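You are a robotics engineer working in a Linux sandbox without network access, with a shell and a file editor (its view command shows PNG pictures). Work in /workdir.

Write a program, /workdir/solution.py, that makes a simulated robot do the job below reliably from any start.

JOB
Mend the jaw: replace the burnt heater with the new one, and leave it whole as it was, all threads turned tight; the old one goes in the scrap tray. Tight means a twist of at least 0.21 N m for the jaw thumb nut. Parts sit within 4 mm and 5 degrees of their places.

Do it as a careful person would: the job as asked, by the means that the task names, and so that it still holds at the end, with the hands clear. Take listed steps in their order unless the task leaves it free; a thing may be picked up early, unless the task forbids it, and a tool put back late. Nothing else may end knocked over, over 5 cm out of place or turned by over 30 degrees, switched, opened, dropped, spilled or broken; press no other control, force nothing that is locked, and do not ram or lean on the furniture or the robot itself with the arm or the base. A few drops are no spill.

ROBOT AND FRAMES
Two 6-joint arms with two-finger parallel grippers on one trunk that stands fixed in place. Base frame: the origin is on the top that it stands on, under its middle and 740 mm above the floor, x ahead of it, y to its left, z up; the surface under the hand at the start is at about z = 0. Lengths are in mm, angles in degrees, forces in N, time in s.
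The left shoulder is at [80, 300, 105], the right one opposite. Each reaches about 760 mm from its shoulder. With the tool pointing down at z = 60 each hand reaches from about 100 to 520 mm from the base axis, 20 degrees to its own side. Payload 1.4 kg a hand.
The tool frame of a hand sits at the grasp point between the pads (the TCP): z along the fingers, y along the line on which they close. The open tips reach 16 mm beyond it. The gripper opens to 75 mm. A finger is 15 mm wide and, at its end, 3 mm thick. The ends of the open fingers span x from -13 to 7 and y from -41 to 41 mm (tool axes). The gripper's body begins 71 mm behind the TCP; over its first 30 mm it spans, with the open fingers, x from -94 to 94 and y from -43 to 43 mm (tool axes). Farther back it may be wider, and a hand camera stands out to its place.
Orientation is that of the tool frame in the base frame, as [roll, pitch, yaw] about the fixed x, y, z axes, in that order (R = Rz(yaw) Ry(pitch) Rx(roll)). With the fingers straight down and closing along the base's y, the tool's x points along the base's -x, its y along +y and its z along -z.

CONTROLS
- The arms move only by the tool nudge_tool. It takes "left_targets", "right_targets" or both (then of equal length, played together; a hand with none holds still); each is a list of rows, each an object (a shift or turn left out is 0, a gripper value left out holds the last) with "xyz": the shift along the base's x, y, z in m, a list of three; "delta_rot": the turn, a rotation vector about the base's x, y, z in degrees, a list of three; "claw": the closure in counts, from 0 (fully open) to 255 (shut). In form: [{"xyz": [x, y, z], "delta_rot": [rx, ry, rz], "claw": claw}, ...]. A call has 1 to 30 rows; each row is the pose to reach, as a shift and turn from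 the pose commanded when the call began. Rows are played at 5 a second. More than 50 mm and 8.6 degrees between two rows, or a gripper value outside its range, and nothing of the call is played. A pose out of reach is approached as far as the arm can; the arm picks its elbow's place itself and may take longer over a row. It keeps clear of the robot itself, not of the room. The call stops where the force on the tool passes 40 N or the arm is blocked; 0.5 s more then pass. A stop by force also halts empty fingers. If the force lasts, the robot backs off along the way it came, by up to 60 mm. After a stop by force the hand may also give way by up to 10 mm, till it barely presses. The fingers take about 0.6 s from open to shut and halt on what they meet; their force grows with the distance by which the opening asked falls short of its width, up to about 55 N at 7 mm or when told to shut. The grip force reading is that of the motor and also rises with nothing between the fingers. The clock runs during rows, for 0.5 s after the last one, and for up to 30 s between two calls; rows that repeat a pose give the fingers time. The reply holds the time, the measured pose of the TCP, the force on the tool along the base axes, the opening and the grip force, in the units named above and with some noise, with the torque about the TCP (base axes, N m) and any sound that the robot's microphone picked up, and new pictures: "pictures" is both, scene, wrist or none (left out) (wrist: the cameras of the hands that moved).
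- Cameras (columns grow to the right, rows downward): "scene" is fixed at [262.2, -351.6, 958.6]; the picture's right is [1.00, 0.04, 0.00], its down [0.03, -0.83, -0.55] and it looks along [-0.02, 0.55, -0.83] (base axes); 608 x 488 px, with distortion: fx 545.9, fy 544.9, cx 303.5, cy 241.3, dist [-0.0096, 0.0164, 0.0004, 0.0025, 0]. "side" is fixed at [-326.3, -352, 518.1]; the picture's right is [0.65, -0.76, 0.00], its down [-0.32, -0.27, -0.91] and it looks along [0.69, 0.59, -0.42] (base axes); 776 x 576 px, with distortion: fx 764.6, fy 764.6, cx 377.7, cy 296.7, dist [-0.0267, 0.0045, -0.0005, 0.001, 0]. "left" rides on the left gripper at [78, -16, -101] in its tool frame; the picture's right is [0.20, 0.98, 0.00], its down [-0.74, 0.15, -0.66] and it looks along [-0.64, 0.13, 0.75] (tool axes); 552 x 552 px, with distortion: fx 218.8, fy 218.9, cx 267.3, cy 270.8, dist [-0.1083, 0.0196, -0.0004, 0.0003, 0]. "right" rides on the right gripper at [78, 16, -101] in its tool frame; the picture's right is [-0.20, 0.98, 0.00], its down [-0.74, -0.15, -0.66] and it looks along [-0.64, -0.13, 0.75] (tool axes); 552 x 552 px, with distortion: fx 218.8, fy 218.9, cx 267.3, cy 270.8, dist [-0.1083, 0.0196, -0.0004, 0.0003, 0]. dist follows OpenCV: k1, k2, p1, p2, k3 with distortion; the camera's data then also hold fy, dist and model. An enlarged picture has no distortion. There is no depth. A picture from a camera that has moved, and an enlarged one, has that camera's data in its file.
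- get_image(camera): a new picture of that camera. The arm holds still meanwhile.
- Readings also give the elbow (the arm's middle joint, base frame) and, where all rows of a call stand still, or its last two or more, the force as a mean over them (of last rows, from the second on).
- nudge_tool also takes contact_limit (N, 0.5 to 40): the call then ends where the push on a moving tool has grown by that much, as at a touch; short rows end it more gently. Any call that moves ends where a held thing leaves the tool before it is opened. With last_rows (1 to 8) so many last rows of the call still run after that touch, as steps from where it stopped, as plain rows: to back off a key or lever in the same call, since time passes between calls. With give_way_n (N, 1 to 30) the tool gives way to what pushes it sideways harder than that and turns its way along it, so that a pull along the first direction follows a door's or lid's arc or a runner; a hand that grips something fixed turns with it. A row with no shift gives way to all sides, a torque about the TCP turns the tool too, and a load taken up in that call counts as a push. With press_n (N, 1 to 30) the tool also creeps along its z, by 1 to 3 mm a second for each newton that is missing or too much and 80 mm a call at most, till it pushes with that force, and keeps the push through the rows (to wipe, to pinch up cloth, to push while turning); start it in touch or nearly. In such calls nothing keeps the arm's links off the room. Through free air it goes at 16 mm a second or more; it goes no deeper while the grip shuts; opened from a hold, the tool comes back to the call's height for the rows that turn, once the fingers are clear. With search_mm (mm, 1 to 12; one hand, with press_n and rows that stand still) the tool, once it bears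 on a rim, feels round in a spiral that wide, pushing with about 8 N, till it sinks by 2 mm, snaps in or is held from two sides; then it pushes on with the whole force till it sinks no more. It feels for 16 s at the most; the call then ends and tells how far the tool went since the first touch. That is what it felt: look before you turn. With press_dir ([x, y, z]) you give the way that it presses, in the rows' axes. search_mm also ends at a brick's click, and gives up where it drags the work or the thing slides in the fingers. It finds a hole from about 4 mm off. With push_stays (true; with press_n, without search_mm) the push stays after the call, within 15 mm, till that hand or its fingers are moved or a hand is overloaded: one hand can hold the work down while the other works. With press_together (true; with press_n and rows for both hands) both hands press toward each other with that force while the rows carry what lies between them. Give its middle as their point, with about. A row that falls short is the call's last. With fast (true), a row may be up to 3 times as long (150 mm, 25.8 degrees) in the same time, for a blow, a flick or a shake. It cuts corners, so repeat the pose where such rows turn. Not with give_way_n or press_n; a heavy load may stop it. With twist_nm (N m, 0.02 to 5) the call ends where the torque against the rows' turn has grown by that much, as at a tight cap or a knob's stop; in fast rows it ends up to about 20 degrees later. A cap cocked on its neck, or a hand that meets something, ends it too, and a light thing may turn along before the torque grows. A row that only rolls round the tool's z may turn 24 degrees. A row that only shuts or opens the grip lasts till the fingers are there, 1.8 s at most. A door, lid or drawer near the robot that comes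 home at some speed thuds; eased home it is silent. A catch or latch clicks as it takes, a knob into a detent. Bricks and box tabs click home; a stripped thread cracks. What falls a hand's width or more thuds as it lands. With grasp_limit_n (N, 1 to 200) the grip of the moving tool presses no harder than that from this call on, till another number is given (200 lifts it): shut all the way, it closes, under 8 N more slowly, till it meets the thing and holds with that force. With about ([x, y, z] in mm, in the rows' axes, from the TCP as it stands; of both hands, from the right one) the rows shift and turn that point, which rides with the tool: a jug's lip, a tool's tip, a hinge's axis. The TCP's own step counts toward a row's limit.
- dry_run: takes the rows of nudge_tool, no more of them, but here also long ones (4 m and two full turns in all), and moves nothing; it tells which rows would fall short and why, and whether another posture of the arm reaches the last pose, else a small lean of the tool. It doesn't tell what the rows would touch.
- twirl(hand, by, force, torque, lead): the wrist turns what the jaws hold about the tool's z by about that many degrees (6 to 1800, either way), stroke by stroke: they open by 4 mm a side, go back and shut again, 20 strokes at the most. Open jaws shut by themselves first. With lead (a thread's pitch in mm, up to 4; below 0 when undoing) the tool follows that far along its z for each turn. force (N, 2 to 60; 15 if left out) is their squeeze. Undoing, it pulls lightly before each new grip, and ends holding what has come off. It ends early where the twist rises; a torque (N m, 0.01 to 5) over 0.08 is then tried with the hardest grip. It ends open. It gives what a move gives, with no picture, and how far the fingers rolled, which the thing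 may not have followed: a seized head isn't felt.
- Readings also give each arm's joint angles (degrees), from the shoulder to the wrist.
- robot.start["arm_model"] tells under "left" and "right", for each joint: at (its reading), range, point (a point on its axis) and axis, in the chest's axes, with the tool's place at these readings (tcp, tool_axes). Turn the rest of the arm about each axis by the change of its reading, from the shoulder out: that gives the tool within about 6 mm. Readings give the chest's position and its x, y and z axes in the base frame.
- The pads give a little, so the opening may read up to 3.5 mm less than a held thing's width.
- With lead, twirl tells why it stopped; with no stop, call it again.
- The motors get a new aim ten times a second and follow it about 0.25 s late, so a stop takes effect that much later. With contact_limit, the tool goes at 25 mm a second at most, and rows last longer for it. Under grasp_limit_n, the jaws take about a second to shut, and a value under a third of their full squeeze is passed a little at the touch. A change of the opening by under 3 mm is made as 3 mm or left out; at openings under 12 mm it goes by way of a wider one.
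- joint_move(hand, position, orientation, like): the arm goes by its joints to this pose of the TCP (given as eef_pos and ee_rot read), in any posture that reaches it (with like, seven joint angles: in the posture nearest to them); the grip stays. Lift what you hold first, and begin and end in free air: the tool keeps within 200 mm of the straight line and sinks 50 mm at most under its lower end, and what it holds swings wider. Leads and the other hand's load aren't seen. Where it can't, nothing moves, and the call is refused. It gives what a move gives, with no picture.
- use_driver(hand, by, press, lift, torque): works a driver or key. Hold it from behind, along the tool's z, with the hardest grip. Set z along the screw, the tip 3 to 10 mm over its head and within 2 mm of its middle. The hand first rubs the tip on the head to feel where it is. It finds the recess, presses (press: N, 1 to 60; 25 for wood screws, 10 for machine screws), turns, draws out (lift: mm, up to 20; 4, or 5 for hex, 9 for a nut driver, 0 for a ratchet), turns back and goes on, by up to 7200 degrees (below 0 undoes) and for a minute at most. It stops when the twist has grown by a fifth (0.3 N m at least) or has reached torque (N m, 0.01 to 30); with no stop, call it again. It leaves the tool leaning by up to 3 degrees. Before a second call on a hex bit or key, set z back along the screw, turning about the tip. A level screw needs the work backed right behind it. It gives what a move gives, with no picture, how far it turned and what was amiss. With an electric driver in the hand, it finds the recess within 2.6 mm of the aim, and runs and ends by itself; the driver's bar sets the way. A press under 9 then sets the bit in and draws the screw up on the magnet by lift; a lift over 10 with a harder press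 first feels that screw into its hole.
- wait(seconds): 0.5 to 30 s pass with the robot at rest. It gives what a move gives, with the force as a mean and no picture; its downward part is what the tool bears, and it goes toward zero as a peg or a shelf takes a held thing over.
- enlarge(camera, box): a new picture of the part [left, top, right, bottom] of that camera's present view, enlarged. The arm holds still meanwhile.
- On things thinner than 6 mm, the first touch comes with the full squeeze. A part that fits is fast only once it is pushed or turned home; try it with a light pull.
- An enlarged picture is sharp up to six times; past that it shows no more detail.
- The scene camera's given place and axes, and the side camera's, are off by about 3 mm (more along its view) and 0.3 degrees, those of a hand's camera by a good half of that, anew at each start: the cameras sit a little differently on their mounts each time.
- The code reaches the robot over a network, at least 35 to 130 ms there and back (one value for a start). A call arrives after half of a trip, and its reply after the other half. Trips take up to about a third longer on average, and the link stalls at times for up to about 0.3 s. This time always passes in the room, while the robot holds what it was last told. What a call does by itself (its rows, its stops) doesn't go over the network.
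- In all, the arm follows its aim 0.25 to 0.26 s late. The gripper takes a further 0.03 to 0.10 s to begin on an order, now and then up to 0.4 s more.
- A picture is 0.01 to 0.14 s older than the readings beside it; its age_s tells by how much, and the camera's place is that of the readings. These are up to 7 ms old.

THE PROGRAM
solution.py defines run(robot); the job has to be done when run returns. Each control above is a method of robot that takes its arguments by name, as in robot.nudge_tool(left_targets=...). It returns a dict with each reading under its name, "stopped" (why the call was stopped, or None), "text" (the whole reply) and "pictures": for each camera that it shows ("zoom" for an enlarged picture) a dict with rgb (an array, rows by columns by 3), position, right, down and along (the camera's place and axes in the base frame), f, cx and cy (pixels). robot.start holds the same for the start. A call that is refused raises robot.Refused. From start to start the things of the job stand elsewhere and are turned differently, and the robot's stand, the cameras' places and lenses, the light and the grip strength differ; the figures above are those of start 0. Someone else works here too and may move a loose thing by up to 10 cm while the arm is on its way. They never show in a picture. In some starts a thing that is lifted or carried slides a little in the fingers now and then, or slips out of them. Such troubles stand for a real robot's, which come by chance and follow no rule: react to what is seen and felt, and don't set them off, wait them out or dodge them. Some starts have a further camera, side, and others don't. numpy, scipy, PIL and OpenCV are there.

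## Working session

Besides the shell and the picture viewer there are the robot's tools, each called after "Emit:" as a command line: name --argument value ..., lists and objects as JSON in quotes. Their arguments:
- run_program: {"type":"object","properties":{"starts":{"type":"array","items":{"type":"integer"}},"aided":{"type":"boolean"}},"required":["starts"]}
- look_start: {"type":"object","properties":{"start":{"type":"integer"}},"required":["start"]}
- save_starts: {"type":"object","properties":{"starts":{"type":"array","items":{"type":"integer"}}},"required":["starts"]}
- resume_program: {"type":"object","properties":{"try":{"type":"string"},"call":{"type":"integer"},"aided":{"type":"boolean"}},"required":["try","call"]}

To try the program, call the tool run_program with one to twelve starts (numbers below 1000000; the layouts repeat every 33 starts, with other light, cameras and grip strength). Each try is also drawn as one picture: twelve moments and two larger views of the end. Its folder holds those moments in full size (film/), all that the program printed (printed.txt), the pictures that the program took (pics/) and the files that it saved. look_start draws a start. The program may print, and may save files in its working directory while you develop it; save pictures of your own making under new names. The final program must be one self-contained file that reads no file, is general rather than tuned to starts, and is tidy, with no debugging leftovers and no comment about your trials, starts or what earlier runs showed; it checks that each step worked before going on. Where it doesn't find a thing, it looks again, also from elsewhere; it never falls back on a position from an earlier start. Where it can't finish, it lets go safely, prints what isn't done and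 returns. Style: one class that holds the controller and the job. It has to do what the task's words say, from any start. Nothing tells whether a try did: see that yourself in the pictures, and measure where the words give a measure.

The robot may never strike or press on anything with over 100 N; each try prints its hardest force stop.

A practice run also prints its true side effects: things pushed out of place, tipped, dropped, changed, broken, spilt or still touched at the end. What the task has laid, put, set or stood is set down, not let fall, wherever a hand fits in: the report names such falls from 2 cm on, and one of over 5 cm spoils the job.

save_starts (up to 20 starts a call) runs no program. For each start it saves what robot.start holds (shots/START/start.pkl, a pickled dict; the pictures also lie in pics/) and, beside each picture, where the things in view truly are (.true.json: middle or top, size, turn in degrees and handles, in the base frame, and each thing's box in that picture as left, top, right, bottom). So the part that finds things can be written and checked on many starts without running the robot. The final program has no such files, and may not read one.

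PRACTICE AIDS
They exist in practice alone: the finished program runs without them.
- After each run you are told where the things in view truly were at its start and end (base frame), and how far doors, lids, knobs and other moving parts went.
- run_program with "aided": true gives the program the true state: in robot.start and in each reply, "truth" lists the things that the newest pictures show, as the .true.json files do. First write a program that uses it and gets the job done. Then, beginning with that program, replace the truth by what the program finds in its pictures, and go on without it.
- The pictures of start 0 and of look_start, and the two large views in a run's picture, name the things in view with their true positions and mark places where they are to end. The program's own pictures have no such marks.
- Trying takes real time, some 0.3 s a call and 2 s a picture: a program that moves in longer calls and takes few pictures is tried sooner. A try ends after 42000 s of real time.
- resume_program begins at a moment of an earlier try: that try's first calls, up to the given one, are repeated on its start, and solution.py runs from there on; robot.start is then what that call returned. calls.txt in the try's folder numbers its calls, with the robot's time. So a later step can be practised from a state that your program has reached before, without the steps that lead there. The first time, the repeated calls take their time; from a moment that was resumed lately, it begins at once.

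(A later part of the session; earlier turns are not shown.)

```bash
cd /workdir; for s in 4 9 14; do echo "=== $s"; grep -v "^  File\|^    \(r\|s\|t\|~\|^\|o\|j\)" runs/022_start$s/trace.txt | grep "measure\|fix\|PRINT\|calib\|contact_limit" | cut -c1-220 | head -48; done
```

```text
=== 4
 > calibrate_eye
 < calibrate_eye [fit 2 sup 0.93 len 175 d [ 0.01  1.64 -2.76  0.03  0.1  -0.01]] [ 0.02 -1.63 -2.77  0.03 -0.1  -0.01]
  fix True [fit 3 sup 0.79 len 1098 d [  7.09 -17.44   5.26  -4.07  -0.49   3.15]] change [-5.89  8.85 -5.02  4.06  0.5  -3.15]
  fix True [fit 20 sup 0.65 len 926 d [-0.44  0.41 -1.98 -0.29  0.63 -0.12]] change [-0.89 -1.08  2.13  0.28 -0.6   0.09]
  fix True [fit 21 sup 0.63 len 898 d [-1.14  1.   -0.4  -0.25  0.14  0.17]] change [ 0.73 -1.58  0.24  0.19 -0.02 -0.17]
  measure first nut True [fit 22 sup 0.61 len 163 d [-0.32 -0.01 -0.58  0.21  0.62 -0.  ]] like 0.90 J [44.78 19.76 63.42 -0.29  0.59 -0.  ] 
  fix True [fit 23 sup 0.72 len 651 d [ 2.4  -1.55  2.13  0.01 -0.48 -0.17]] change [-1.57  1.67 -2.5   0.02  0.46  0.17]
  fix True [fit 24 sup 0.62 len 895 d [-1.34  0.08 -1.51 -0.1   0.16  0.11]] change [ 0.91 -0.33  1.54  0.09 -0.15 -0.11]
  measure first nut True [fit 25 sup 0.64 len 180 d [-1.43  1.81 -2.39  0.07 -1.02  0.  ]] like 0.90 J [ 45.19  19.71  63.96  -0.36   0.3  179.27] 
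  fix True [fit 26 sup 0.71 len 692 d [ 1.16 -0.51  1.92  0.08 -0.18 -0.06]] change [-0.73  0.74 -1.92 -0.06  0.17  0.05]
  measure first nut True [fit 27 sup 0.60 len 162 d [-1.1   0.22 -3.83 -0.2  -0.89  0.01]] like 1.00 J [44.21 19.16 62.81 -1.15  1.05 -1.28] 
  fix True [fit 28 sup 0.72 len 612 d [ 0.17  0.15 -0.01  0.   -0.03  0.05]] change [-0.1  -0.2   0.08  0.    0.03 -0.05]
  measure first nut True [fit 29 sup 0.60 len 173 d [-0.31  0.64 -1.26  0.4  -1.99  0.  ]] like 1.00 J [ 43.93  19.3   63.65   0.26   1.56 179.74] 
  measure first nut True [fit 30 sup 0.62 len 180 d [-0.64  0.93 -1.48 -0.27 -1.75  0.01]] like 0.90 J [43.91 19.74 64.75 -0.43 -0.   -0.57] 
  measure first nut True [fit 31 sup 0.62 len 183 d [-0.17  0.24 -1.43  0.18 -1.13  0.  ]] like 1.00 J [ 44.95  19.41  65.31   0.08   0.51 179.52] 
  measure first nut True [fit 32 sup 0.62 len 183 d [ 0.19  0.11 -1.22  0.97 -1.54 -0.01]] like 1.00 J [45.38 19.4  66.17 -0.08  0.19  0.1 ] 
  measure first nut True [fit 33 sup 0.61 len 183 d [-0.08 -0.64 -1.97  0.66 -1.06  0.  ]] like 0.90 J [ 45.2   19.09  66.69  -0.03   0.23 179.41] 
  measure first nut True [fit 34 sup 0.63 len 182 d [-0.18  0.49 -1.7   0.4  -1.62 -0.  ]] like 1.00 J [43.87 19.65 67.56 -0.3   0.22  0.72] 
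  measure first nut True [fit 35 sup 0.63 len 182 d [ 0.17 -0.22 -1.48  0.89 -0.96 -0.01]] like 1.00 J [ 45.17  19.41  68.34   0.47   0.26 179.51] 
  measure first nut True [fit 36 sup 0.61 len 183 d [ 0.23 -0.4  -1.37  0.61 -1.16 -0.  ]] like 1.00 J [44.9  19.24 69.36 -0.42  0.3  -0.6 ] 
  measure first nut True [fit 37 sup 0.63 len 180 d [-0.86  0.28 -1.75  0.37 -1.18  0.  ]] like 0.90 J [ 43.93  19.8   69.46   0.23   0.73 179.61] 
  measure first nut True [fit 38 sup 0.64 len 182 d [-0.31 -0.11 -1.96 -0.14 -1.29  0.01]] like 1.00 J [46.23 19.27 69.39 -0.33 -0.14 -0.18] 
  measure first nut True [fit 39 sup 0.60 len 182 d [ 1.17 -0.97 -0.59  0.32 -1.92  0.01]] like 1.00 J [  45.35   19.     69.65   -0.15   -0.7  -179.71] 
  measure first nut True [fit 40 sup 0.63 len 181 d [ 0.45 -1.23 -2.59  0.11 -0.97  0.  ]] like 1.00 J [45.56 18.77 69.14 -0.37  0.   -0.08] 
  measure first nut True [fit 41 sup 0.63 len 182 d [ 0.08 -1.43 -1.88  0.19 -1.09  0.01]] like 1.00 J [  45.32   19.05   69.08    0.33   -0.51 -179.89] 
  measure first nut True [fit 42 sup 0.61 len 182 d [ 0.36 -0.45 -1.41  0.7  -1.56  0.01]] like 1.00 J [45.61 19.1  69.42 -0.43 -0.02  0.39] 
  measure first nut True [fit 43 sup 0.62 len 182 d [ 0.67 -1.45 -2.24  0.39 -1.05  0.  ]] like 1.00 J [ 45.63  19.04  69.22   0.1    0.68 179.59] 
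  measure first nut True [fit 44 sup 0.61 len 182 d [ 0.86 -1.68 -1.35  0.46 -1.21  0.  ]] like 0.80 J [45.54 19.51 69.41 -0.25  0.09  0.31] 
  measure first nut True [fit 45 sup 0.61 len 182 d [ 1.05 -1.31 -2.49  0.99 -1.31 -0.01]] like 1.00 J [  45.5    19.52   69.38   -0.58   -0.49 -179.71] 
  measure first nut True [fit 46 sup 0.59 len 179 d [ 0.93 -1.9  -2.02  0.18 -0.84 -0.  ]] like 0.90 J [45.72 19.46 69.41 -0.33  0.16 -0.16] 
  measure first nut True [fit 47 sup 0.60 len 182 d [-0.13  0.58 -1.43 -0.29 -1.9   0.01]] like 0.90 J [  44.14   19.14   69.27   -0.09   -0.64 -179.86] 
  measure first nut True [fit 48 sup 0.61 len 179 d [ 1.08 -1.29 -2.73 -0.41 -1.12  0.  ]] like 0.90 J [45.04 19.66 69.29 -0.26  0.27 -0.23] 
  measure first nut True [fit 49 sup 0.61 len 180 d [ 0.56 -0.96 -2.26 -0.7  -1.64  0.01]] like 0.90 J [  45.76   19.31   68.97   -0.53   -0.75 -179.73] 
  measure first nut True [fit 50 sup 0.59 len 181 d [-0.15 -0.06 -2.72 -0.77 -2.17 -0.  ]] like 0.90 J [43.72 19.78 69.38 -0.28  0.71  0.29] 
PRINT ~~^^^^
=== 9
 > calibrate_eye
 < calibrate_eye [fit 2 sup 0.88 len 178 d [-1.39  0.15 -0.59 -0.09  0.01  0.04]] [-1.39 -0.15 -0.58 -0.09 -0.01  0.04]
  fix True [fit 3 sup 0.78 len 1008 d [2.34 1.3  0.66 1.88 1.17 2.11]] change [-5.49  3.69 -0.57 -1.97 -1.2  -2.11]
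  fix True [fit 14 sup 0.72 len 939 d [-0.85  2.4   0.55 -0.37  0.59  0.3 ]] change [-0.9  -3.57 -0.29  0.23 -0.49 -0.28]
  fix True [fit 15 sup 0.71 len 889 d [-0.17  0.13 -0.4   0.01  0.12  0.02]] change [-0.12 -0.12  0.39 -0.03 -0.1  -0.01]
  measure first nut True [fit 16 sup 0.66 len 186 d [ 0.26  0.13  0.22  0.06 -0.29  0.  ]] like 1.00 J [45.09 20.28 64.22  0.24 -0.16  0.  ] 
  fix True [fit 17 sup 0.71 len 649 d [ 0.91  0.    1.36  0.76 -0.85 -0.24]] change [ 0.38  1.24 -1.54 -0.63  0.81  0.19]
  fix True [fit 18 sup 0.72 len 883 d [-0.11 -1.34 -1.18 -0.3   0.32 -0.1 ]] change [-0.35  0.86  1.19  0.31 -0.29  0.08]
  measure first nut True [fit 19 sup 0.64 len 183 d [-0.01  1.43  0.49  1.24 -0.45  0.01]] like 1.00 J [ 45.12  20.04  65.05  -0.2   -0.27 166.39] 
  fix True [fit 20 sup 0.72 len 650 d [ 0.36  0.57  0.74 -0.29  0.07  0.17]] change [-0.49 -1.04 -0.85  0.24 -0.05  0.04]
  measure first nut True [fit 21 sup 0.67 len 181 d [-0.09 -2.05 -1.29  0.95 -0.48  0.  ]] like 1.00 J [ 45.9   19.2   65.11   0.27  -0.04 -14.27] 
  fix True [fit 22 sup 0.71 len 684 d [ 0.27 -0.11  1.8   0.74 -0.44 -0.16]] change [ 0.48  1.26 -1.47 -0.6   0.4   0.13]
  measure first nut True [fit 23 sup 0.66 len 181 d [ 0.58 -0.37 -1.8   1.   -0.34  0.  ]] like 1.00 J [ 45.68  19.68  64.44  -0.37   0.31 166.59] 
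  measure first nut True [fit 24 sup 0.67 len 182 d [ 0.25 -1.29 -0.52  0.57 -0.17  0.  ]] like 1.00 J [ 45.84  20.02  65.07  -0.21  -0.25 -13.93] 
  measure first nut True [fit 25 sup 0.66 len 182 d [ 0.15 -1.82 -0.44  0.34 -0.09 -0.  ]] like 1.00 J [ 45.89  19.8   65.74  -0.29   0.42 166.08] 
  measure first nut True [fit 26 sup 0.67 len 182 d [ 0.01 -0.04 -0.34  0.77 -0.51  0.  ]] like 1.00 J [ 44.37  20.69  66.45  -0.2   -0.09 -13.81] 
  measure first nut True [fit 27 sup 0.66 len 181 d [-0.01 -2.29 -0.94  0.15  0.38 -0.  ]] like 1.00 J [ 45.76  19.63  66.58  -0.02   0.41 166.45] 
  measure first nut True [fit 28 sup 0.65 len 182 d [-0.7   0.77 -0.12 -0.29 -0.57  0.  ]] like 1.00 J [ 44.04  20.59  67.72  -0.15  -0.15 -13.92] 
  measure first nut True [fit 29 sup 0.64 len 182 d [ 0.5  -2.77  0.08 -1.35 -0.73  0.  ]] like 1.00 J [ 45.74  19.74  68.74  -0.11   0.29 166.47] 
  measure first nut True [fit 30 sup 0.65 len 182 d [ 0.79 -2.01 -0.78 -0.71 -1.25  0.  ]] like 1.00 J [ 45.49  20.02  69.16  -0.11  -0.12 -13.31] 
  measure first nut True [fit 31 sup 0.64 len 184 d [ 1.08 -2.26 -0.59  0.11 -0.68 -0.01]] like 1.00 J [ 45.27  19.83  69.64   0.57  -0.31 166.27] 
  measure first nut True [fit 32 sup 0.67 len 184 d [ 1.04 -1.2  -2.32 -0.05 -1.55 -0.01]] like 1.00 J [ 45.23  19.74  69.11   0.29   0.13 -13.4 ] 
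  measure first nut True [fit 33 sup 0.66 len 185 d [-0.09 -0.17 -0.83 -0.22 -1.06  0.  ]] like 1.00 J [ 44.52  20.3   69.28  -0.25   0.21 166.6 ] 
  measure first nut True [fit 34 sup 0.64 len 184 d [ 0.5  -0.63 -1.01  0.12 -1.03 -0.  ]] like 1.00 J [ 44.92  20.29  69.62   0.     0.17 -13.9 ] 
  measure first nut True [fit 35 sup 0.65 len 185 d [ 0.22 -0.07 -1.03 -0.85 -1.39  0.  ]] like 1.00 J [ 44.18  21.09  69.49  -0.06   0.16 166.8 ] 
  measure first nut True [fit 36 sup 0.64 len 180 d [-0.28 -0.86 -0.67 -0.31 -0.94  0.  ]] like 1.00 J [ 45.15  20.37  69.36  -0.24  -0.14 -13.8 ] 
  measure first nut True [fit 37 sup 0.66 len 185 d [ 0.36  0.38 -1.24 -0.57 -1.4  -0.01]] like 1.00 J [ 43.71  20.76  69.48   0.03  -0.31 166.38] 
  measure first nut True [fit 38 sup 0.65 len 185 d [ 0.84 -1.22 -1.11 -0.03 -1.15 -0.01]] like 1.00 J [ 45.8   19.91  69.52   0.22   0.21 -13.81] 
  measure first nut True [fit 39 sup 0.67 len 182 d [ 0.76 -2.67 -0.35 -0.77 -1.63  0.01]] like 1.00 J [ 45.36  20.37  69.45  -0.35   0.38 166.61] 
  measure first nut True [fit 40 sup 0.63 len 182 d [ 0.38 -0.65 -0.56 -0.36 -0.81 -0.  ]] like 1.00 J [ 44.98  20.24  69.82   0.07   0.32 -13.73] 
  measure first nut True [fit 41 sup 0.66 len 182 d [ 0.14 -0.79 -0.81 -0.76 -1.11  0.  ]] like 1.00 J [ 44.52  20.78  69.45  -0.22   0.13 166.78] 
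  measure first nut True [fit 42 sup 0.67 len 184 d [ 1.01 -1.6  -1.45 -0.23 -0.81  0.  ]] like 1.00 J [ 45.21  19.65  69.23  -0.22  -0.22 -13.51] 
  measure first nut True [fit 43 sup 0.64 len 182 d [ 1.74 -1.74 -0.27  0.23 -1.8  -0.01]] like 1.00 J [ 44.7   20.52  69.48   0.21  -0.55 166.81] 
  measure first nut True [fit 44 sup 0.65 len 183 d [-0.43  0.57  0.39 -0.25 -0.36  0.  ]] like 1.00 J [ 44.48  20.41  69.53  -0.34  -0.2  -13.62] 
PRINT ~~^^^^
=== 14
 > calibrate_eye
 < calibrate_eye [fit 2 sup 0.89 len 183 d [ 1.63 -1.12  1.32 -0.14  0.05  0.06]] [ 1.65  1.11  1.31 -0.13 -0.04  0.06]
  fix True [fit 3 sup 0.70 len 1071 d [ 4.85  9.76  2.16  2.03 -2.53 -1.34]] change [ 1.64 -5.22 -0.91 -2.03  2.52  1.34]
  fix True [fit 8 sup 0.59 len 929 d [ 1.84 -0.91  0.26 -0.24  0.2  -0.18]] change [-2.29  0.53 -0.26  0.22 -0.08  0.17]
  fix True [fit 9 sup 0.60 len 932 d [-1.3  -0.34 -0.65 -0.16  0.31  0.1 ]] change [ 0.16 -0.2   0.44  0.12 -0.08 -0.1 ]
  measure first nut True [fit 10 sup 0.61 len 162 d [-0.16 -0.61 -0.97  0.53 -0.12 -0.  ]] like 1.00 J [45.32 19.45 63.03  0.46  0.29 -0.  ] 
  fix True [fit 11 sup 0.71 len 684 d [ 1.96  1.04  0.67  0.34 -0.32 -0.01]] change [-1.26 -0.5  -0.67 -0.32  0.31  0.01]
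  fix True [fit 12 sup 0.57 len 936 d [-1.32  0.74 -0.34 -0.22  0.16  0.19]] change [ 0.87 -1.16  0.49  0.17 -0.17 -0.27]
  measure first nut True [fit 13 sup 0.59 len 165 d [-1.2  -1.49 -0.61  0.72 -1.57  0.04]] like 1.00 J [ 46.46  19.26  63.07  -2.69  -1.89 171.71] 
  fix True [fit 14 sup 0.69 len 690 d [ 1.24 -0.24 -0.05  0.04 -0.22 -0.19]] change [-0.83  0.37 -0.12 -0.04  0.21  0.18]
  measure first nut True [fit 15 sup 0.61 len 186 d [-0.53 -0.77  0.22  0.32 -1.41 -0.  ]] like 1.00 J [44.42 19.08 64.08  0.39 -0.09 -8.35] 
  fix True [fit 16 sup 0.71 len 686 d [-0.25  1.05  0.87  0.26 -0.12  0.08]] change [ 0.39 -0.71 -0.8  -0.23  0.09 -0.08]
  measure first nut True [fit 17 sup 0.62 len 185 d [ 0.96 -2.3  -1.18  0.85 -1.4   0.  ]] like 1.00 J [ 45.42  19.02  64.22  -0.32  -0.3  171.34] 
  measure first nut True [fit 18 sup 0.62 len 185 d [ 0.32 -1.8  -1.25  0.87 -0.84  0.  ]] like 1.00 J [45.92 18.95 64.57  0.34 -0.19 -8.23] 
  measure first nut True [fit 19 sup 0.62 len 184 d [ 0.8  -2.78 -1.    1.13 -0.87  0.01]] like 1.00 J [ 46.48  18.39  65.17  -0.44  -0.47 171.68] 
  measure first nut True [fit 20 sup 0.61 len 183 d [ 0.4  -1.52 -0.45  1.46 -1.13  0.01]] like 1.00 J [46.08 18.65 66.4   0.11 -0.24 -8.61] 
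  measure first nut True [fit 21 sup 0.59 len 182 d [ 0.92 -3.27 -1.1   1.49 -0.47  0.01]] like 1.00 J [ 46.47  18.46  67.15  -0.16  -0.47 171.79] 
  measure first nut True [fit 22 sup 0.60 len 186 d [ 0.87 -2.43 -0.67  2.42  0.1   0.01]] like 1.00 J [46.44 18.81 68.04  0.12 -0.09 -7.78] 
  measure first nut True [fit 23 sup 0.58 len 184 d [ 0.37 -2.61 -1.17  1.43 -0.21  0.01]] like 1.00 J [ 45.94  18.53  68.26  -0.67  -0.52 171.81] 
  measure first nut True [fit 24 sup 0.60 len 185 d [ 0.28 -1.61 -1.11  2.55 -0.46  0.01]] like 1.00 J [46.63 18.53 69.27  0.04 -0.3  -7.48] 
  measure first nut True [fit 25 sup 0.64 len 182 d [ 0.99 -4.71 -1.69  0.96 -0.3   0.  ]] like 1.00 J [ 46.8   18.28  69.31  -0.3    0.07 172.18] 
  measure first nut True [fit 26 sup 0.61 len 184 d [ 1.12 -3.75 -2.63  1.78 -0.02  0.02]] like 1.00 J [46.6  18.91 69.34  0.41 -0.52 -7.37] 
  measure first nut True [fit 27 sup 0.61 len 185 d [ 0.43 -3.2  -1.14  2.37  0.53  0.03]] like 1.00 J [ 46.91  18.53  69.23  -0.81  -0.65 172.74] 
  measure first nut True [fit 28 sup 0.59 len 185 d [ 1.26 -4.44 -0.9   1.43 -0.27  0.02]] like 1.00 J [46.97 18.45 69.14  0.58 -0.62 -7.88] 
  measure first nut True [fit 29 sup 0.61 len 184 d [ 1.22 -3.88 -0.79  0.4   0.02  0.  ]] like 1.00 J [ 46.67  18.43  69.52  -0.27   0.04 172.27] 
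  measure first nut True [fit 30 sup 0.58 len 184 d [ 1.64 -2.78 -1.08 -0.11 -0.65 -0.  ]] like 1.00 J [45.17 19.22 69.34  0.11 -0.08 -7.36] 
  measure first nut True [fit 31 sup 0.57 len 186 d [ 0.28 -1.57 -1.16  0.3  -1.04  0.  ]] like 1.00 J [ 45.03  18.73  68.96  -0.51  -0.68 171.96] 
  measure first nut True [fit 32 sup 0.61 len 186 d [ 0.48 -2.06 -0.28  0.4  -0.91  0.  ]] like 1.00 J [45.33 18.75 69.25  0.12 -0.21 -7.85] 
  measure first nut True [fit 33 sup 0.60 len 185 d [ 0.62 -2.32 -0.45  0.7  -0.67  0.01]] like 1.00 J [ 45.75  19.18  69.29  -0.59  -0.28 171.87] 
  measure first nut True [fit 34 sup 0.59 len 186 d [ 0.69 -2.49  0.03  0.93 -0.88  0.  ]] like 1.00 J [46.45 18.78 69.6   0.   -0.2  -7.32] 
  measure first nut True [fit 35 sup 0.59 len 182 d [ 0.27 -2.94 -0.63  0.99 -0.14  0.01]] like 1.00 J [ 46.75  18.92  69.57  -0.58  -0.04 171.8 ] 
  measure first nut True [fit 36 sup 0.60 len 184 d [ 1.49 -4.51 -2.04  1.   -0.67  0.01]] like 1.00 J [46.95 18.68 69.15 -0.03 -0.36 -7.22] 
  measure first nut True [fit 37 sup 0.61 len 185 d [ 0.67 -3.84 -0.27  1.33 -1.05  0.01]] like 1.00 J [ 46.63  18.56  69.62  -0.62   0.05 172.29] 
  measure first nut True [fit 38 sup 0.59 len 184 d [ 1.71 -4.52 -1.87  0.47 -0.79  0.  ]] like 1.00 J [46.21 18.84 69.52 -0.05 -0.25 -7.93] 
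PRINT ~~^^^^
```

```bash
cd /workdir && sed -n '/== 6/,$p' runs/022_start12/trace.txt | cut -c1-250 | head -70; echo;  sed -n '/== 5/,/== 6/p' runs/022_start12/trace.txt | cut -c1-250 | head -30
```

```text
== 6 persist close bar
 > pick bar
 > choose_grasp bar
 < grasp [ -0.    0.   31.5   0.  180.    0. ] lean 0.0
    1 rows [0. 0. 0. 0. 0. 0.] claw 34  -> #342 t427.6 J[-4.49  0.04 89.41] z[21.79  0.33] yaw 0.6 F[-0.1, -0.3, -0.7] Tz 0.0 w34.3 g0.1
 > travel
    8 rows [ -90.64 -108.09  -24.73   12.79   16.24    0.8 ]   -> #343 t429.9 J[  -1.2  -130.48   74.64] z[-0.15  0.14] yaw -0.5 F[-0.1, -0.8, 0.5] Tz 0.0 w34.3 g0.1
    1 rows [ 0.28 -1.07 -1.97 -0.2   0.07  0.34]   -> #344 t430.7 J[  -0.25 -130.91   71.64] z[-0.25 -0.02] yaw -0.1 F[0.5, 0.7, 0.3] Tz -0.02 w34.3 g0.0
  measure bar True [fit 82 sup 0.74 len 356 d [ 0.76 -0.02  0.31  0.08  0.09 -0.17]] like 1.00 J [   0.2  -130.51    1.49   -0.01    0.2    -0.34] 
    2 rows [  1.14  -0.3  -20.63  -0.09  -0.11  -0.1 ]   -> #347 t433.1 J[   0.63 -130.17   51.5 ] z[-0.15  0.1 ] yaw -0.1 F[0.9, -0.2, 1.1] Tz -0.02 w34.3 g0.1
  measure bar True [fit 83 sup 0.75 len 373 d [-0.32  0.24 -0.39  0.02  0.03  0.03]] like 1.00 J [  -0.19 -130.56    1.1    -0.02    0.23   -0.31] 
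    1 rows [-0.51  0.14 -6.98 -0.   -0.01 -0.17]   -> #350 t435.2 J[   0.61 -130.38   44.38] z[-0.25 -0.01] yaw -0.0 F[-0.1, -0.1, 0.9] Tz -0.03 w34.3 g0.0
 > lower 0
    6 rows [ -0.53   0.32 -11.86   0.     0.    -0.27]  {'contact_limit': 6} -> #351 t437.1 J[  -0.59 -130.85   32.57] z[-0.24 -0.  ] yaw -0.0 F[-0.6, 0.3, 0.6] Tz 0.01 w34.3 g0.1
 < short -0.03
    1 rows [0. 0. 0. 0. 0. 0.] claw 0 {'grasp_limit_n': 50} -> #352 t438.1 J[  -1.23 -130.94   31.39] z[-0.23  0.08] yaw -0.2 F[-2.2, 0.3, -0.2] Tz 0.02 w13.8 g53.4
    6 rows [-0.24  0.04 32.22 -0.01 -0.02 -0.  ]   -> #353 t439.9 J[   0.62 -129.93   61.71] z[0.03 0.28] yaw -0.3 F[0.4, 0.3, -3.7] Tz -0.03 w13.8 g52.8
 > set_down 27 1.2 4
 > travel
    9 rows [ 91.55 101.52  58.56   1.82  -0.12   0.41]   -> #354 t441.3 J[ -0.95 -91.43 120.6 ] z[0.4  0.31] yaw 0.1 F[-1.6, 0.1, -0.9] Tz 0.04 w0.0 g36.9 stopped in row 4 (right hand): the held thing left the tool; the commanded pose is now the meas
PRINT the bar slipped from the fingers
    1 rows [0. 0. 0. 0. 0. 0.] claw 34  -> #355 t442.3 J[ -0.81 -91.29 120.7 ] z[0.4  0.41] yaw 0.1 F[-0.2, 0.1, 0.1] Tz 0.0 w34.0 g0.1
    5 rows [-0.31 -0.   24.98 -0.01  0.   -0.  ]   -> #356 t443.9 J[ -1.09 -91.43 144.92] z[0.41 0.42] yaw 0.0 F[-0.7, 0.3, -0.9] Tz -0.01 w34.0 g0.1
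 > seek bar
  measure bar True [fit 84 sup 0.33 len 343 d [-9.41 -5.97  0.79 -0.03 -0.02  0.82]] like 0.07 J [  -2.08 -102.13   91.12    0.31   -0.44    0.96] 
 > pick bar
 > choose_grasp bar
 < grasp [ -0.    0.   31.5   0.  180.    0. ] lean 0.0
    1 rows [0. 0. 0. 0. 0. 0.] claw 34  -> #359 t446.1 J[ -0.95 -91.29 145.02] z[0.41 0.42] yaw 0.0 F[-1.4, 0.2, -0.8] Tz 0.02 w34.0 g0.0
 > travel
    3 rows [-9.09 -7.43 17.44 -0.35  0.12  0.9 ]   -> #360 t447.3 J[  -2.19 -100.08  161.32] z[0.33 0.1 ] yaw 0.8 F[0.4, -0.5, 0.6] Tz -0.01 w34.0 g0.2
    1 rows [-1.7  -1.65  1.34  0.02 -0.21  0.15]   -> #361 t448.2 J[  -3.02 -104.    162.79] z[0.58 0.39] yaw 1.0 F[1.2, 0.3, 0.3] Tz -0.02 w34.0 g0.0
  measure bar True [fit 85 sup 0.34 len 332 d [-5.37 -6.06 -1.08  0.   -0.   -0.24]] like 0.10 J [  -1.63 -110.21   90.03    0.31   -0.44    0.72] 
    2 rows [ -3.79  -5.15 -23.25  -0.06   0.18  -0.12]   -> #364 t450.5 J[  -2.4  -111.11  140.22] z[0.44 0.29] yaw 0.8 F[0.6, 0.5, 1.5] Tz -0.03 w34.0 g0.0
  measure bar False [fit 86 sup 0.33 len 375 d [ 0.05  1.2   2.22 -0.   -0.    0.05]] J [  -1.63 -110.21   90.03    0.31   -0.44    0.72] 
PRINT the bar is not where it was
    1 rows [0. 0. 0. 0. 0. 0.] claw 34  -> #367 t452.7 J[  -2.55 -111.25  140.12] z[0.34 0.29] yaw 0.8 F[0.9, 0.3, 0.1] Tz -0.04 w34.0 g0.0
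    5 rows [-0.32  0.03 24.93 -0.01  0.01 -0.  ]   -> #368 t454.3 J[  -1.47 -110.47  165.87] z[0.72 0.52] yaw 0.7 F[-0.2, 0.6, -0.2] Tz -0.01 w34.0 g0.0
 > seek bar
  measure bar True [fit 87 sup 0.34 len 359 d [-1.79 -1.65 -0.51 -0.01 -0.01  0.06]] like 0.10 J [  -1.74 -112.64   89.52    0.31   -0.45    0.78] 
 > pick bar
 > choose_grasp bar
 < grasp [ -0.    0.   31.5   0.  180.    0. ] lean 0.0
    1 rows [0. 0. 0. 0. 0. 0.] claw 34  -> #371 t456.6 J[  -1.4  -110.4   165.97] z[0.82 0.52] yaw 0.7 F[-0.4, 0.4, -0.5] Tz -0.02 w34.0 g0.1
 > travel
    3 rows [-2.11 -1.42 -5.12  0.08  0.43  0.04]   -> #372 t457.8 J[  -3.81 -113.1   161.13] z[-0.04 -0.11] yaw 1.0 F[1.8, -0.6, 0.5] Tz 0.0 w34.0 g0.3
  measure bar True [fit 88 sup 0.34 len 357 d [-0.62 -0.74 -0.73  0.01  0.01 -0.18]] like 0.19 J [  -1.66 -113.6    88.79    0.31   -0.44    0.6 ] 
    2 rows [  1.12  -1.71 -22.42  -0.06  -0.64  -0.28]   -> #375 t460.2 J[  -1.43 -114.76  139.28] z[0.22 0.14] yaw 0.6 F[0.9, 0.8, 0.5] Tz 0.02 w34.0 g0.0
    1 rows [ 0.42  1.09 -0.91 -0.01 -0.28  0.  ]   -> #376 t461.0 J[  -2.18 -113.97  137.57] z[0.42 0.24] yaw 0.8 F[0.8, 0.0, 0.4] Tz 0.0 w34.0 g0.0
  measure bar False [fit 89 sup 0.32 len 379 d [ 1.72  3.2   2.36 -0.01 -0.01  0.37]] J [  -1.66 -113.6    88.79    0.31   -0.44    0.6 ] 
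PRINT the bar is not where it was
    1 rows [0. 0. 0. 0. 0. 0.] claw 34  -> #379 t463.2 J[  -1.99 -113.91  137.34] z[0.52 0.34] yaw 0.7 F[1.0, 0.0, 1.3] Tz -0.01 w34.0 g0.0
    5 rows [-0.33  0.03 24.92 -0.01  0.    0.  ]   -> #380 t464.8 J[  -0.88 -112.65  162.67] z[1.   0.58] yaw 0.9 F[-2.2, -0.5, -1.3] Tz 0.01 w34.0 g0.0
 > seek bar
  measure bar True [fit 90 sup 0.34 len 372 d [ 0.16  0.48 -0.22 -0.02 -0.02  0.42]] like 0.19 J [  -1.88 -113.15   88.57    0.31   -0.47    1.02] 
 > pick bar
 > choose_grasp bar
 < grasp [ -0.    0.   31.5   0.  180.    0. ] lean 0.0
    1 rows [0. 0. 0. 0. 0. 0.] claw 34  -> #383 t467.1 J[  -0.74 -112.51  162.73] z[0.99 0.68] yaw 0.9 F[-0.2, 0.1, -0.1] Tz 0.01 w34.0 g0.1
 > travel
    3 rows [-1.56  0.41 -2.96  0.1   0.64  0.17]   -> #384 t468.3 J[  -3.09 -114.2   160.44] z[0.22 0.33] yaw 0.7 F[0.3, -0.5, 0.0] Tz 0.02 w34.0 g0.1
  measure bar True [fit 91 sup 0.34 len 357 d [-0.45 -0.61 -0.36 -0.   -0.01 -0.28]] like 0.19 J [  -1.77 -113.89   88.21    0.31   -0.47    0.75] 
    2 rows [  0.93  -0.72 -22.58  -0.2   -0.17   0.02]   -> #387 t470.6 J[  -2.2  -114.17  138.39] z[0.21 0.34] yaw 0.7 F[1.8, 0.1, 0.3] Tz -0.01 w34.0 g0.1
  measure bar False [fit 92 sup 0.31 len 377 d [ 1.72  2.63  3.09 -0.01 -0.01  0.11]] J [  -1.77 -113.89   88.21    0.31   -0.47    0.75] 
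PRINT the bar is not where it was
    1 rows [0. 0. 0. 0. 0. 0.] claw 34  -> #390 t472.9 J[  -2.83 -114.52  137.83] z[0.02 0.23] yaw 0.7 F[1.2, 0.0, 0.5] Tz -0.01 w34.0 g0.0
    5 rows [-0.31  0.05 24.89  0.01  0.    0.  ]   -> #391 t474.5 J[  -1.82 -113.34  161.56] z[0.4  0.55] yaw 0.7 F[-1.1, 0.7, -0.7] Tz -0.05 w34.0 g0.0
 > seek bar
  measure bar True [fit 93 sup 0.34 len 370 d [ 0.33  0.14  0.13 -0.01 -0.    0.15]] like 0.19 J [  -1.63 -113.57   88.35    0.31   -0.48    0.89] 
 > pick bar

== 5 persist lay_in new heater
 > pick new heater
 > choose_grasp new heater
 < grasp [ -2.56   0.     8.86   0.   170.     0.  ] lean 10.000000000000012
    1 rows [0. 0. 0. 0. 0. 0.] claw 28  -> #279 t363.3 J[-297.5    -8.42   50.59] z[0.54 0.23] yaw 1.5 F[0.0, -0.6, -0.7] Tz -0.01 w28.4 g0.0
 > travel
    25 rows [ 376.54 -413.43   21.72  -13.75   -9.52   -2.64]   -> #280 t369.4 J[229.34 -16.82  72.2 ] z[9.83 0.69] yaw -0.1 F[1.5, -0.4, 0.4] Tz -0.03 w28.4 g0.1
    1 rows [ 0.83 -2.36  1.56 -0.61  0.44  0.08]   -> #281 t370.3 J[232.48 -17.6   72.69] z[ 9.96 -0.01] yaw 0.0 F[0.7, 1.4, 0.9] Tz -0.01 w28.4 g0.1
  measure rest True [fit 65 sup 0.68 len 371 d [12.06 10.92  1.27 -0.12 -0.13  0.55]] like 1.00 J [243.15  -3.04   1.27   0.    -0.18   0.59] 
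  measure new heater True [fit 66 sup 0.67 len 206 d [-0.41  0.23 -0.    0.    0.   -0.08]] like 1.00 J [234.61  -1.74  26.25   0.    -0.18   0.5 ] 
    3 rows [ 11.19  12.2  -19.59   0.09  -0.11   0.46]   -> #286 t374.2 J[231.9   -2.3   55.11] z[ 9.7  -0.03] yaw 0.6 F[-1.6, 0.8, -0.3] Tz 0.0 w28.4 g0.2
    1 rows [ 0.59  0.29 -1.78 -0.18 -0.42 -0.14]   -> #287 t375.1 J[232.51  -1.56  50.52] z[9.99 0.01] yaw 0.8 F[2.6, -1.0, -0.2] Tz 0.0 w28.4 g0.0
    1 rows [-0.52  0.2   2.62  0.02 -0.2  -0.24]   -> #288 t375.9 J[232.08  -2.65  52.34] z[9.99 0.03] yaw 0.5 F[2.4, -0.4, -0.4] Tz 0.0 w28.4 g0.1
  measure rest True [fit 67 sup 0.66 len 428 d [-0.36  1.12  0.48 -0.16 -0.17  0.07]] like 0.92 J [242.12  -2.49   1.75   0.01  -0.42   0.65] 
  measure new heater True [fit 68 sup 0.62 len 285 d [-0.33 -0.17 -0.    0.    0.    0.16]] like 1.00 J [233.8   -1.44  26.69   0.01  -0.42   0.81] 
    1 rows [ 0.51  1.49 -4.6  -0.24 -0.31  0.22]   -> #293 t379.5 J[229.8   -1.8   48.54] z[10.2 -0.1] yaw 0.7 F[-1.1, 0.0, -0.7] Tz 0.02 w28.4 g0.1
    1 rows [ 1.2  -0.81 -0.9   0.04 -0.29  0.08]   -> #294 t380.3 J[231.86  -1.5   47.29] z[10.66  0.31] yaw 0.7 F[2.3, 0.2, 0.3] Tz 0.02 w28.4 g0.0
 > lower 0
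    6 rows [ -0.22   0.43 -11.84   0.09   0.34   0.07]  {'contact_limit': 6} -> #295 t382.1 J[233.03  -0.68  38.85] z[10.84  0.41] yaw 0.8 F[0.9, 0.0, 1.1] Tz 0.03 w28.4 g0.1
 < short 3.32
PRINT the fingers met something above the new heater
    1 rows [0. 0. 0. 0. 0. 0.] claw 28  -> #296 t382.9 J[232.96  -0.75  38.65] z[10.84  0.41] yaw 0.8 F[-0.2, -0.5, -0.3] Tz 0.0 w28.4 g0.1
    5 rows [-0.65  0.13 24.88 -0.01  0.02 -0.  ]   -> #297 t384.6 J[233.7   -0.06  62.97] z[11.04  0.51] yaw 0.7 F[-1.7, 0.7, -0.6] Tz -0.03 w28.4 g0.1
 > seek new heater
  measure new heater True [fit 69 sup 0.59 len 267 d [ 0.89 -0.03  0.    0.    0.   -0.1 ]] like 1.00 J [234.46  -0.84  26.69   0.01  -0.41   0.71] 
 > pick new heater
 > choose_grasp new heater
 < grasp [ -4.08   0.     8.46   0.   160.     0.  ] lean 20.00000000000001
    1 rows [0. 0. 0. 0. 0. 0.] claw 28  -> #300 t386.8 J[233.78   0.01  62.92] z[11.04  0.51] yaw 0.7 F[-1.9, 1.2, 0.7] Tz -0.01 w28.4 g0.1
 > travel
```

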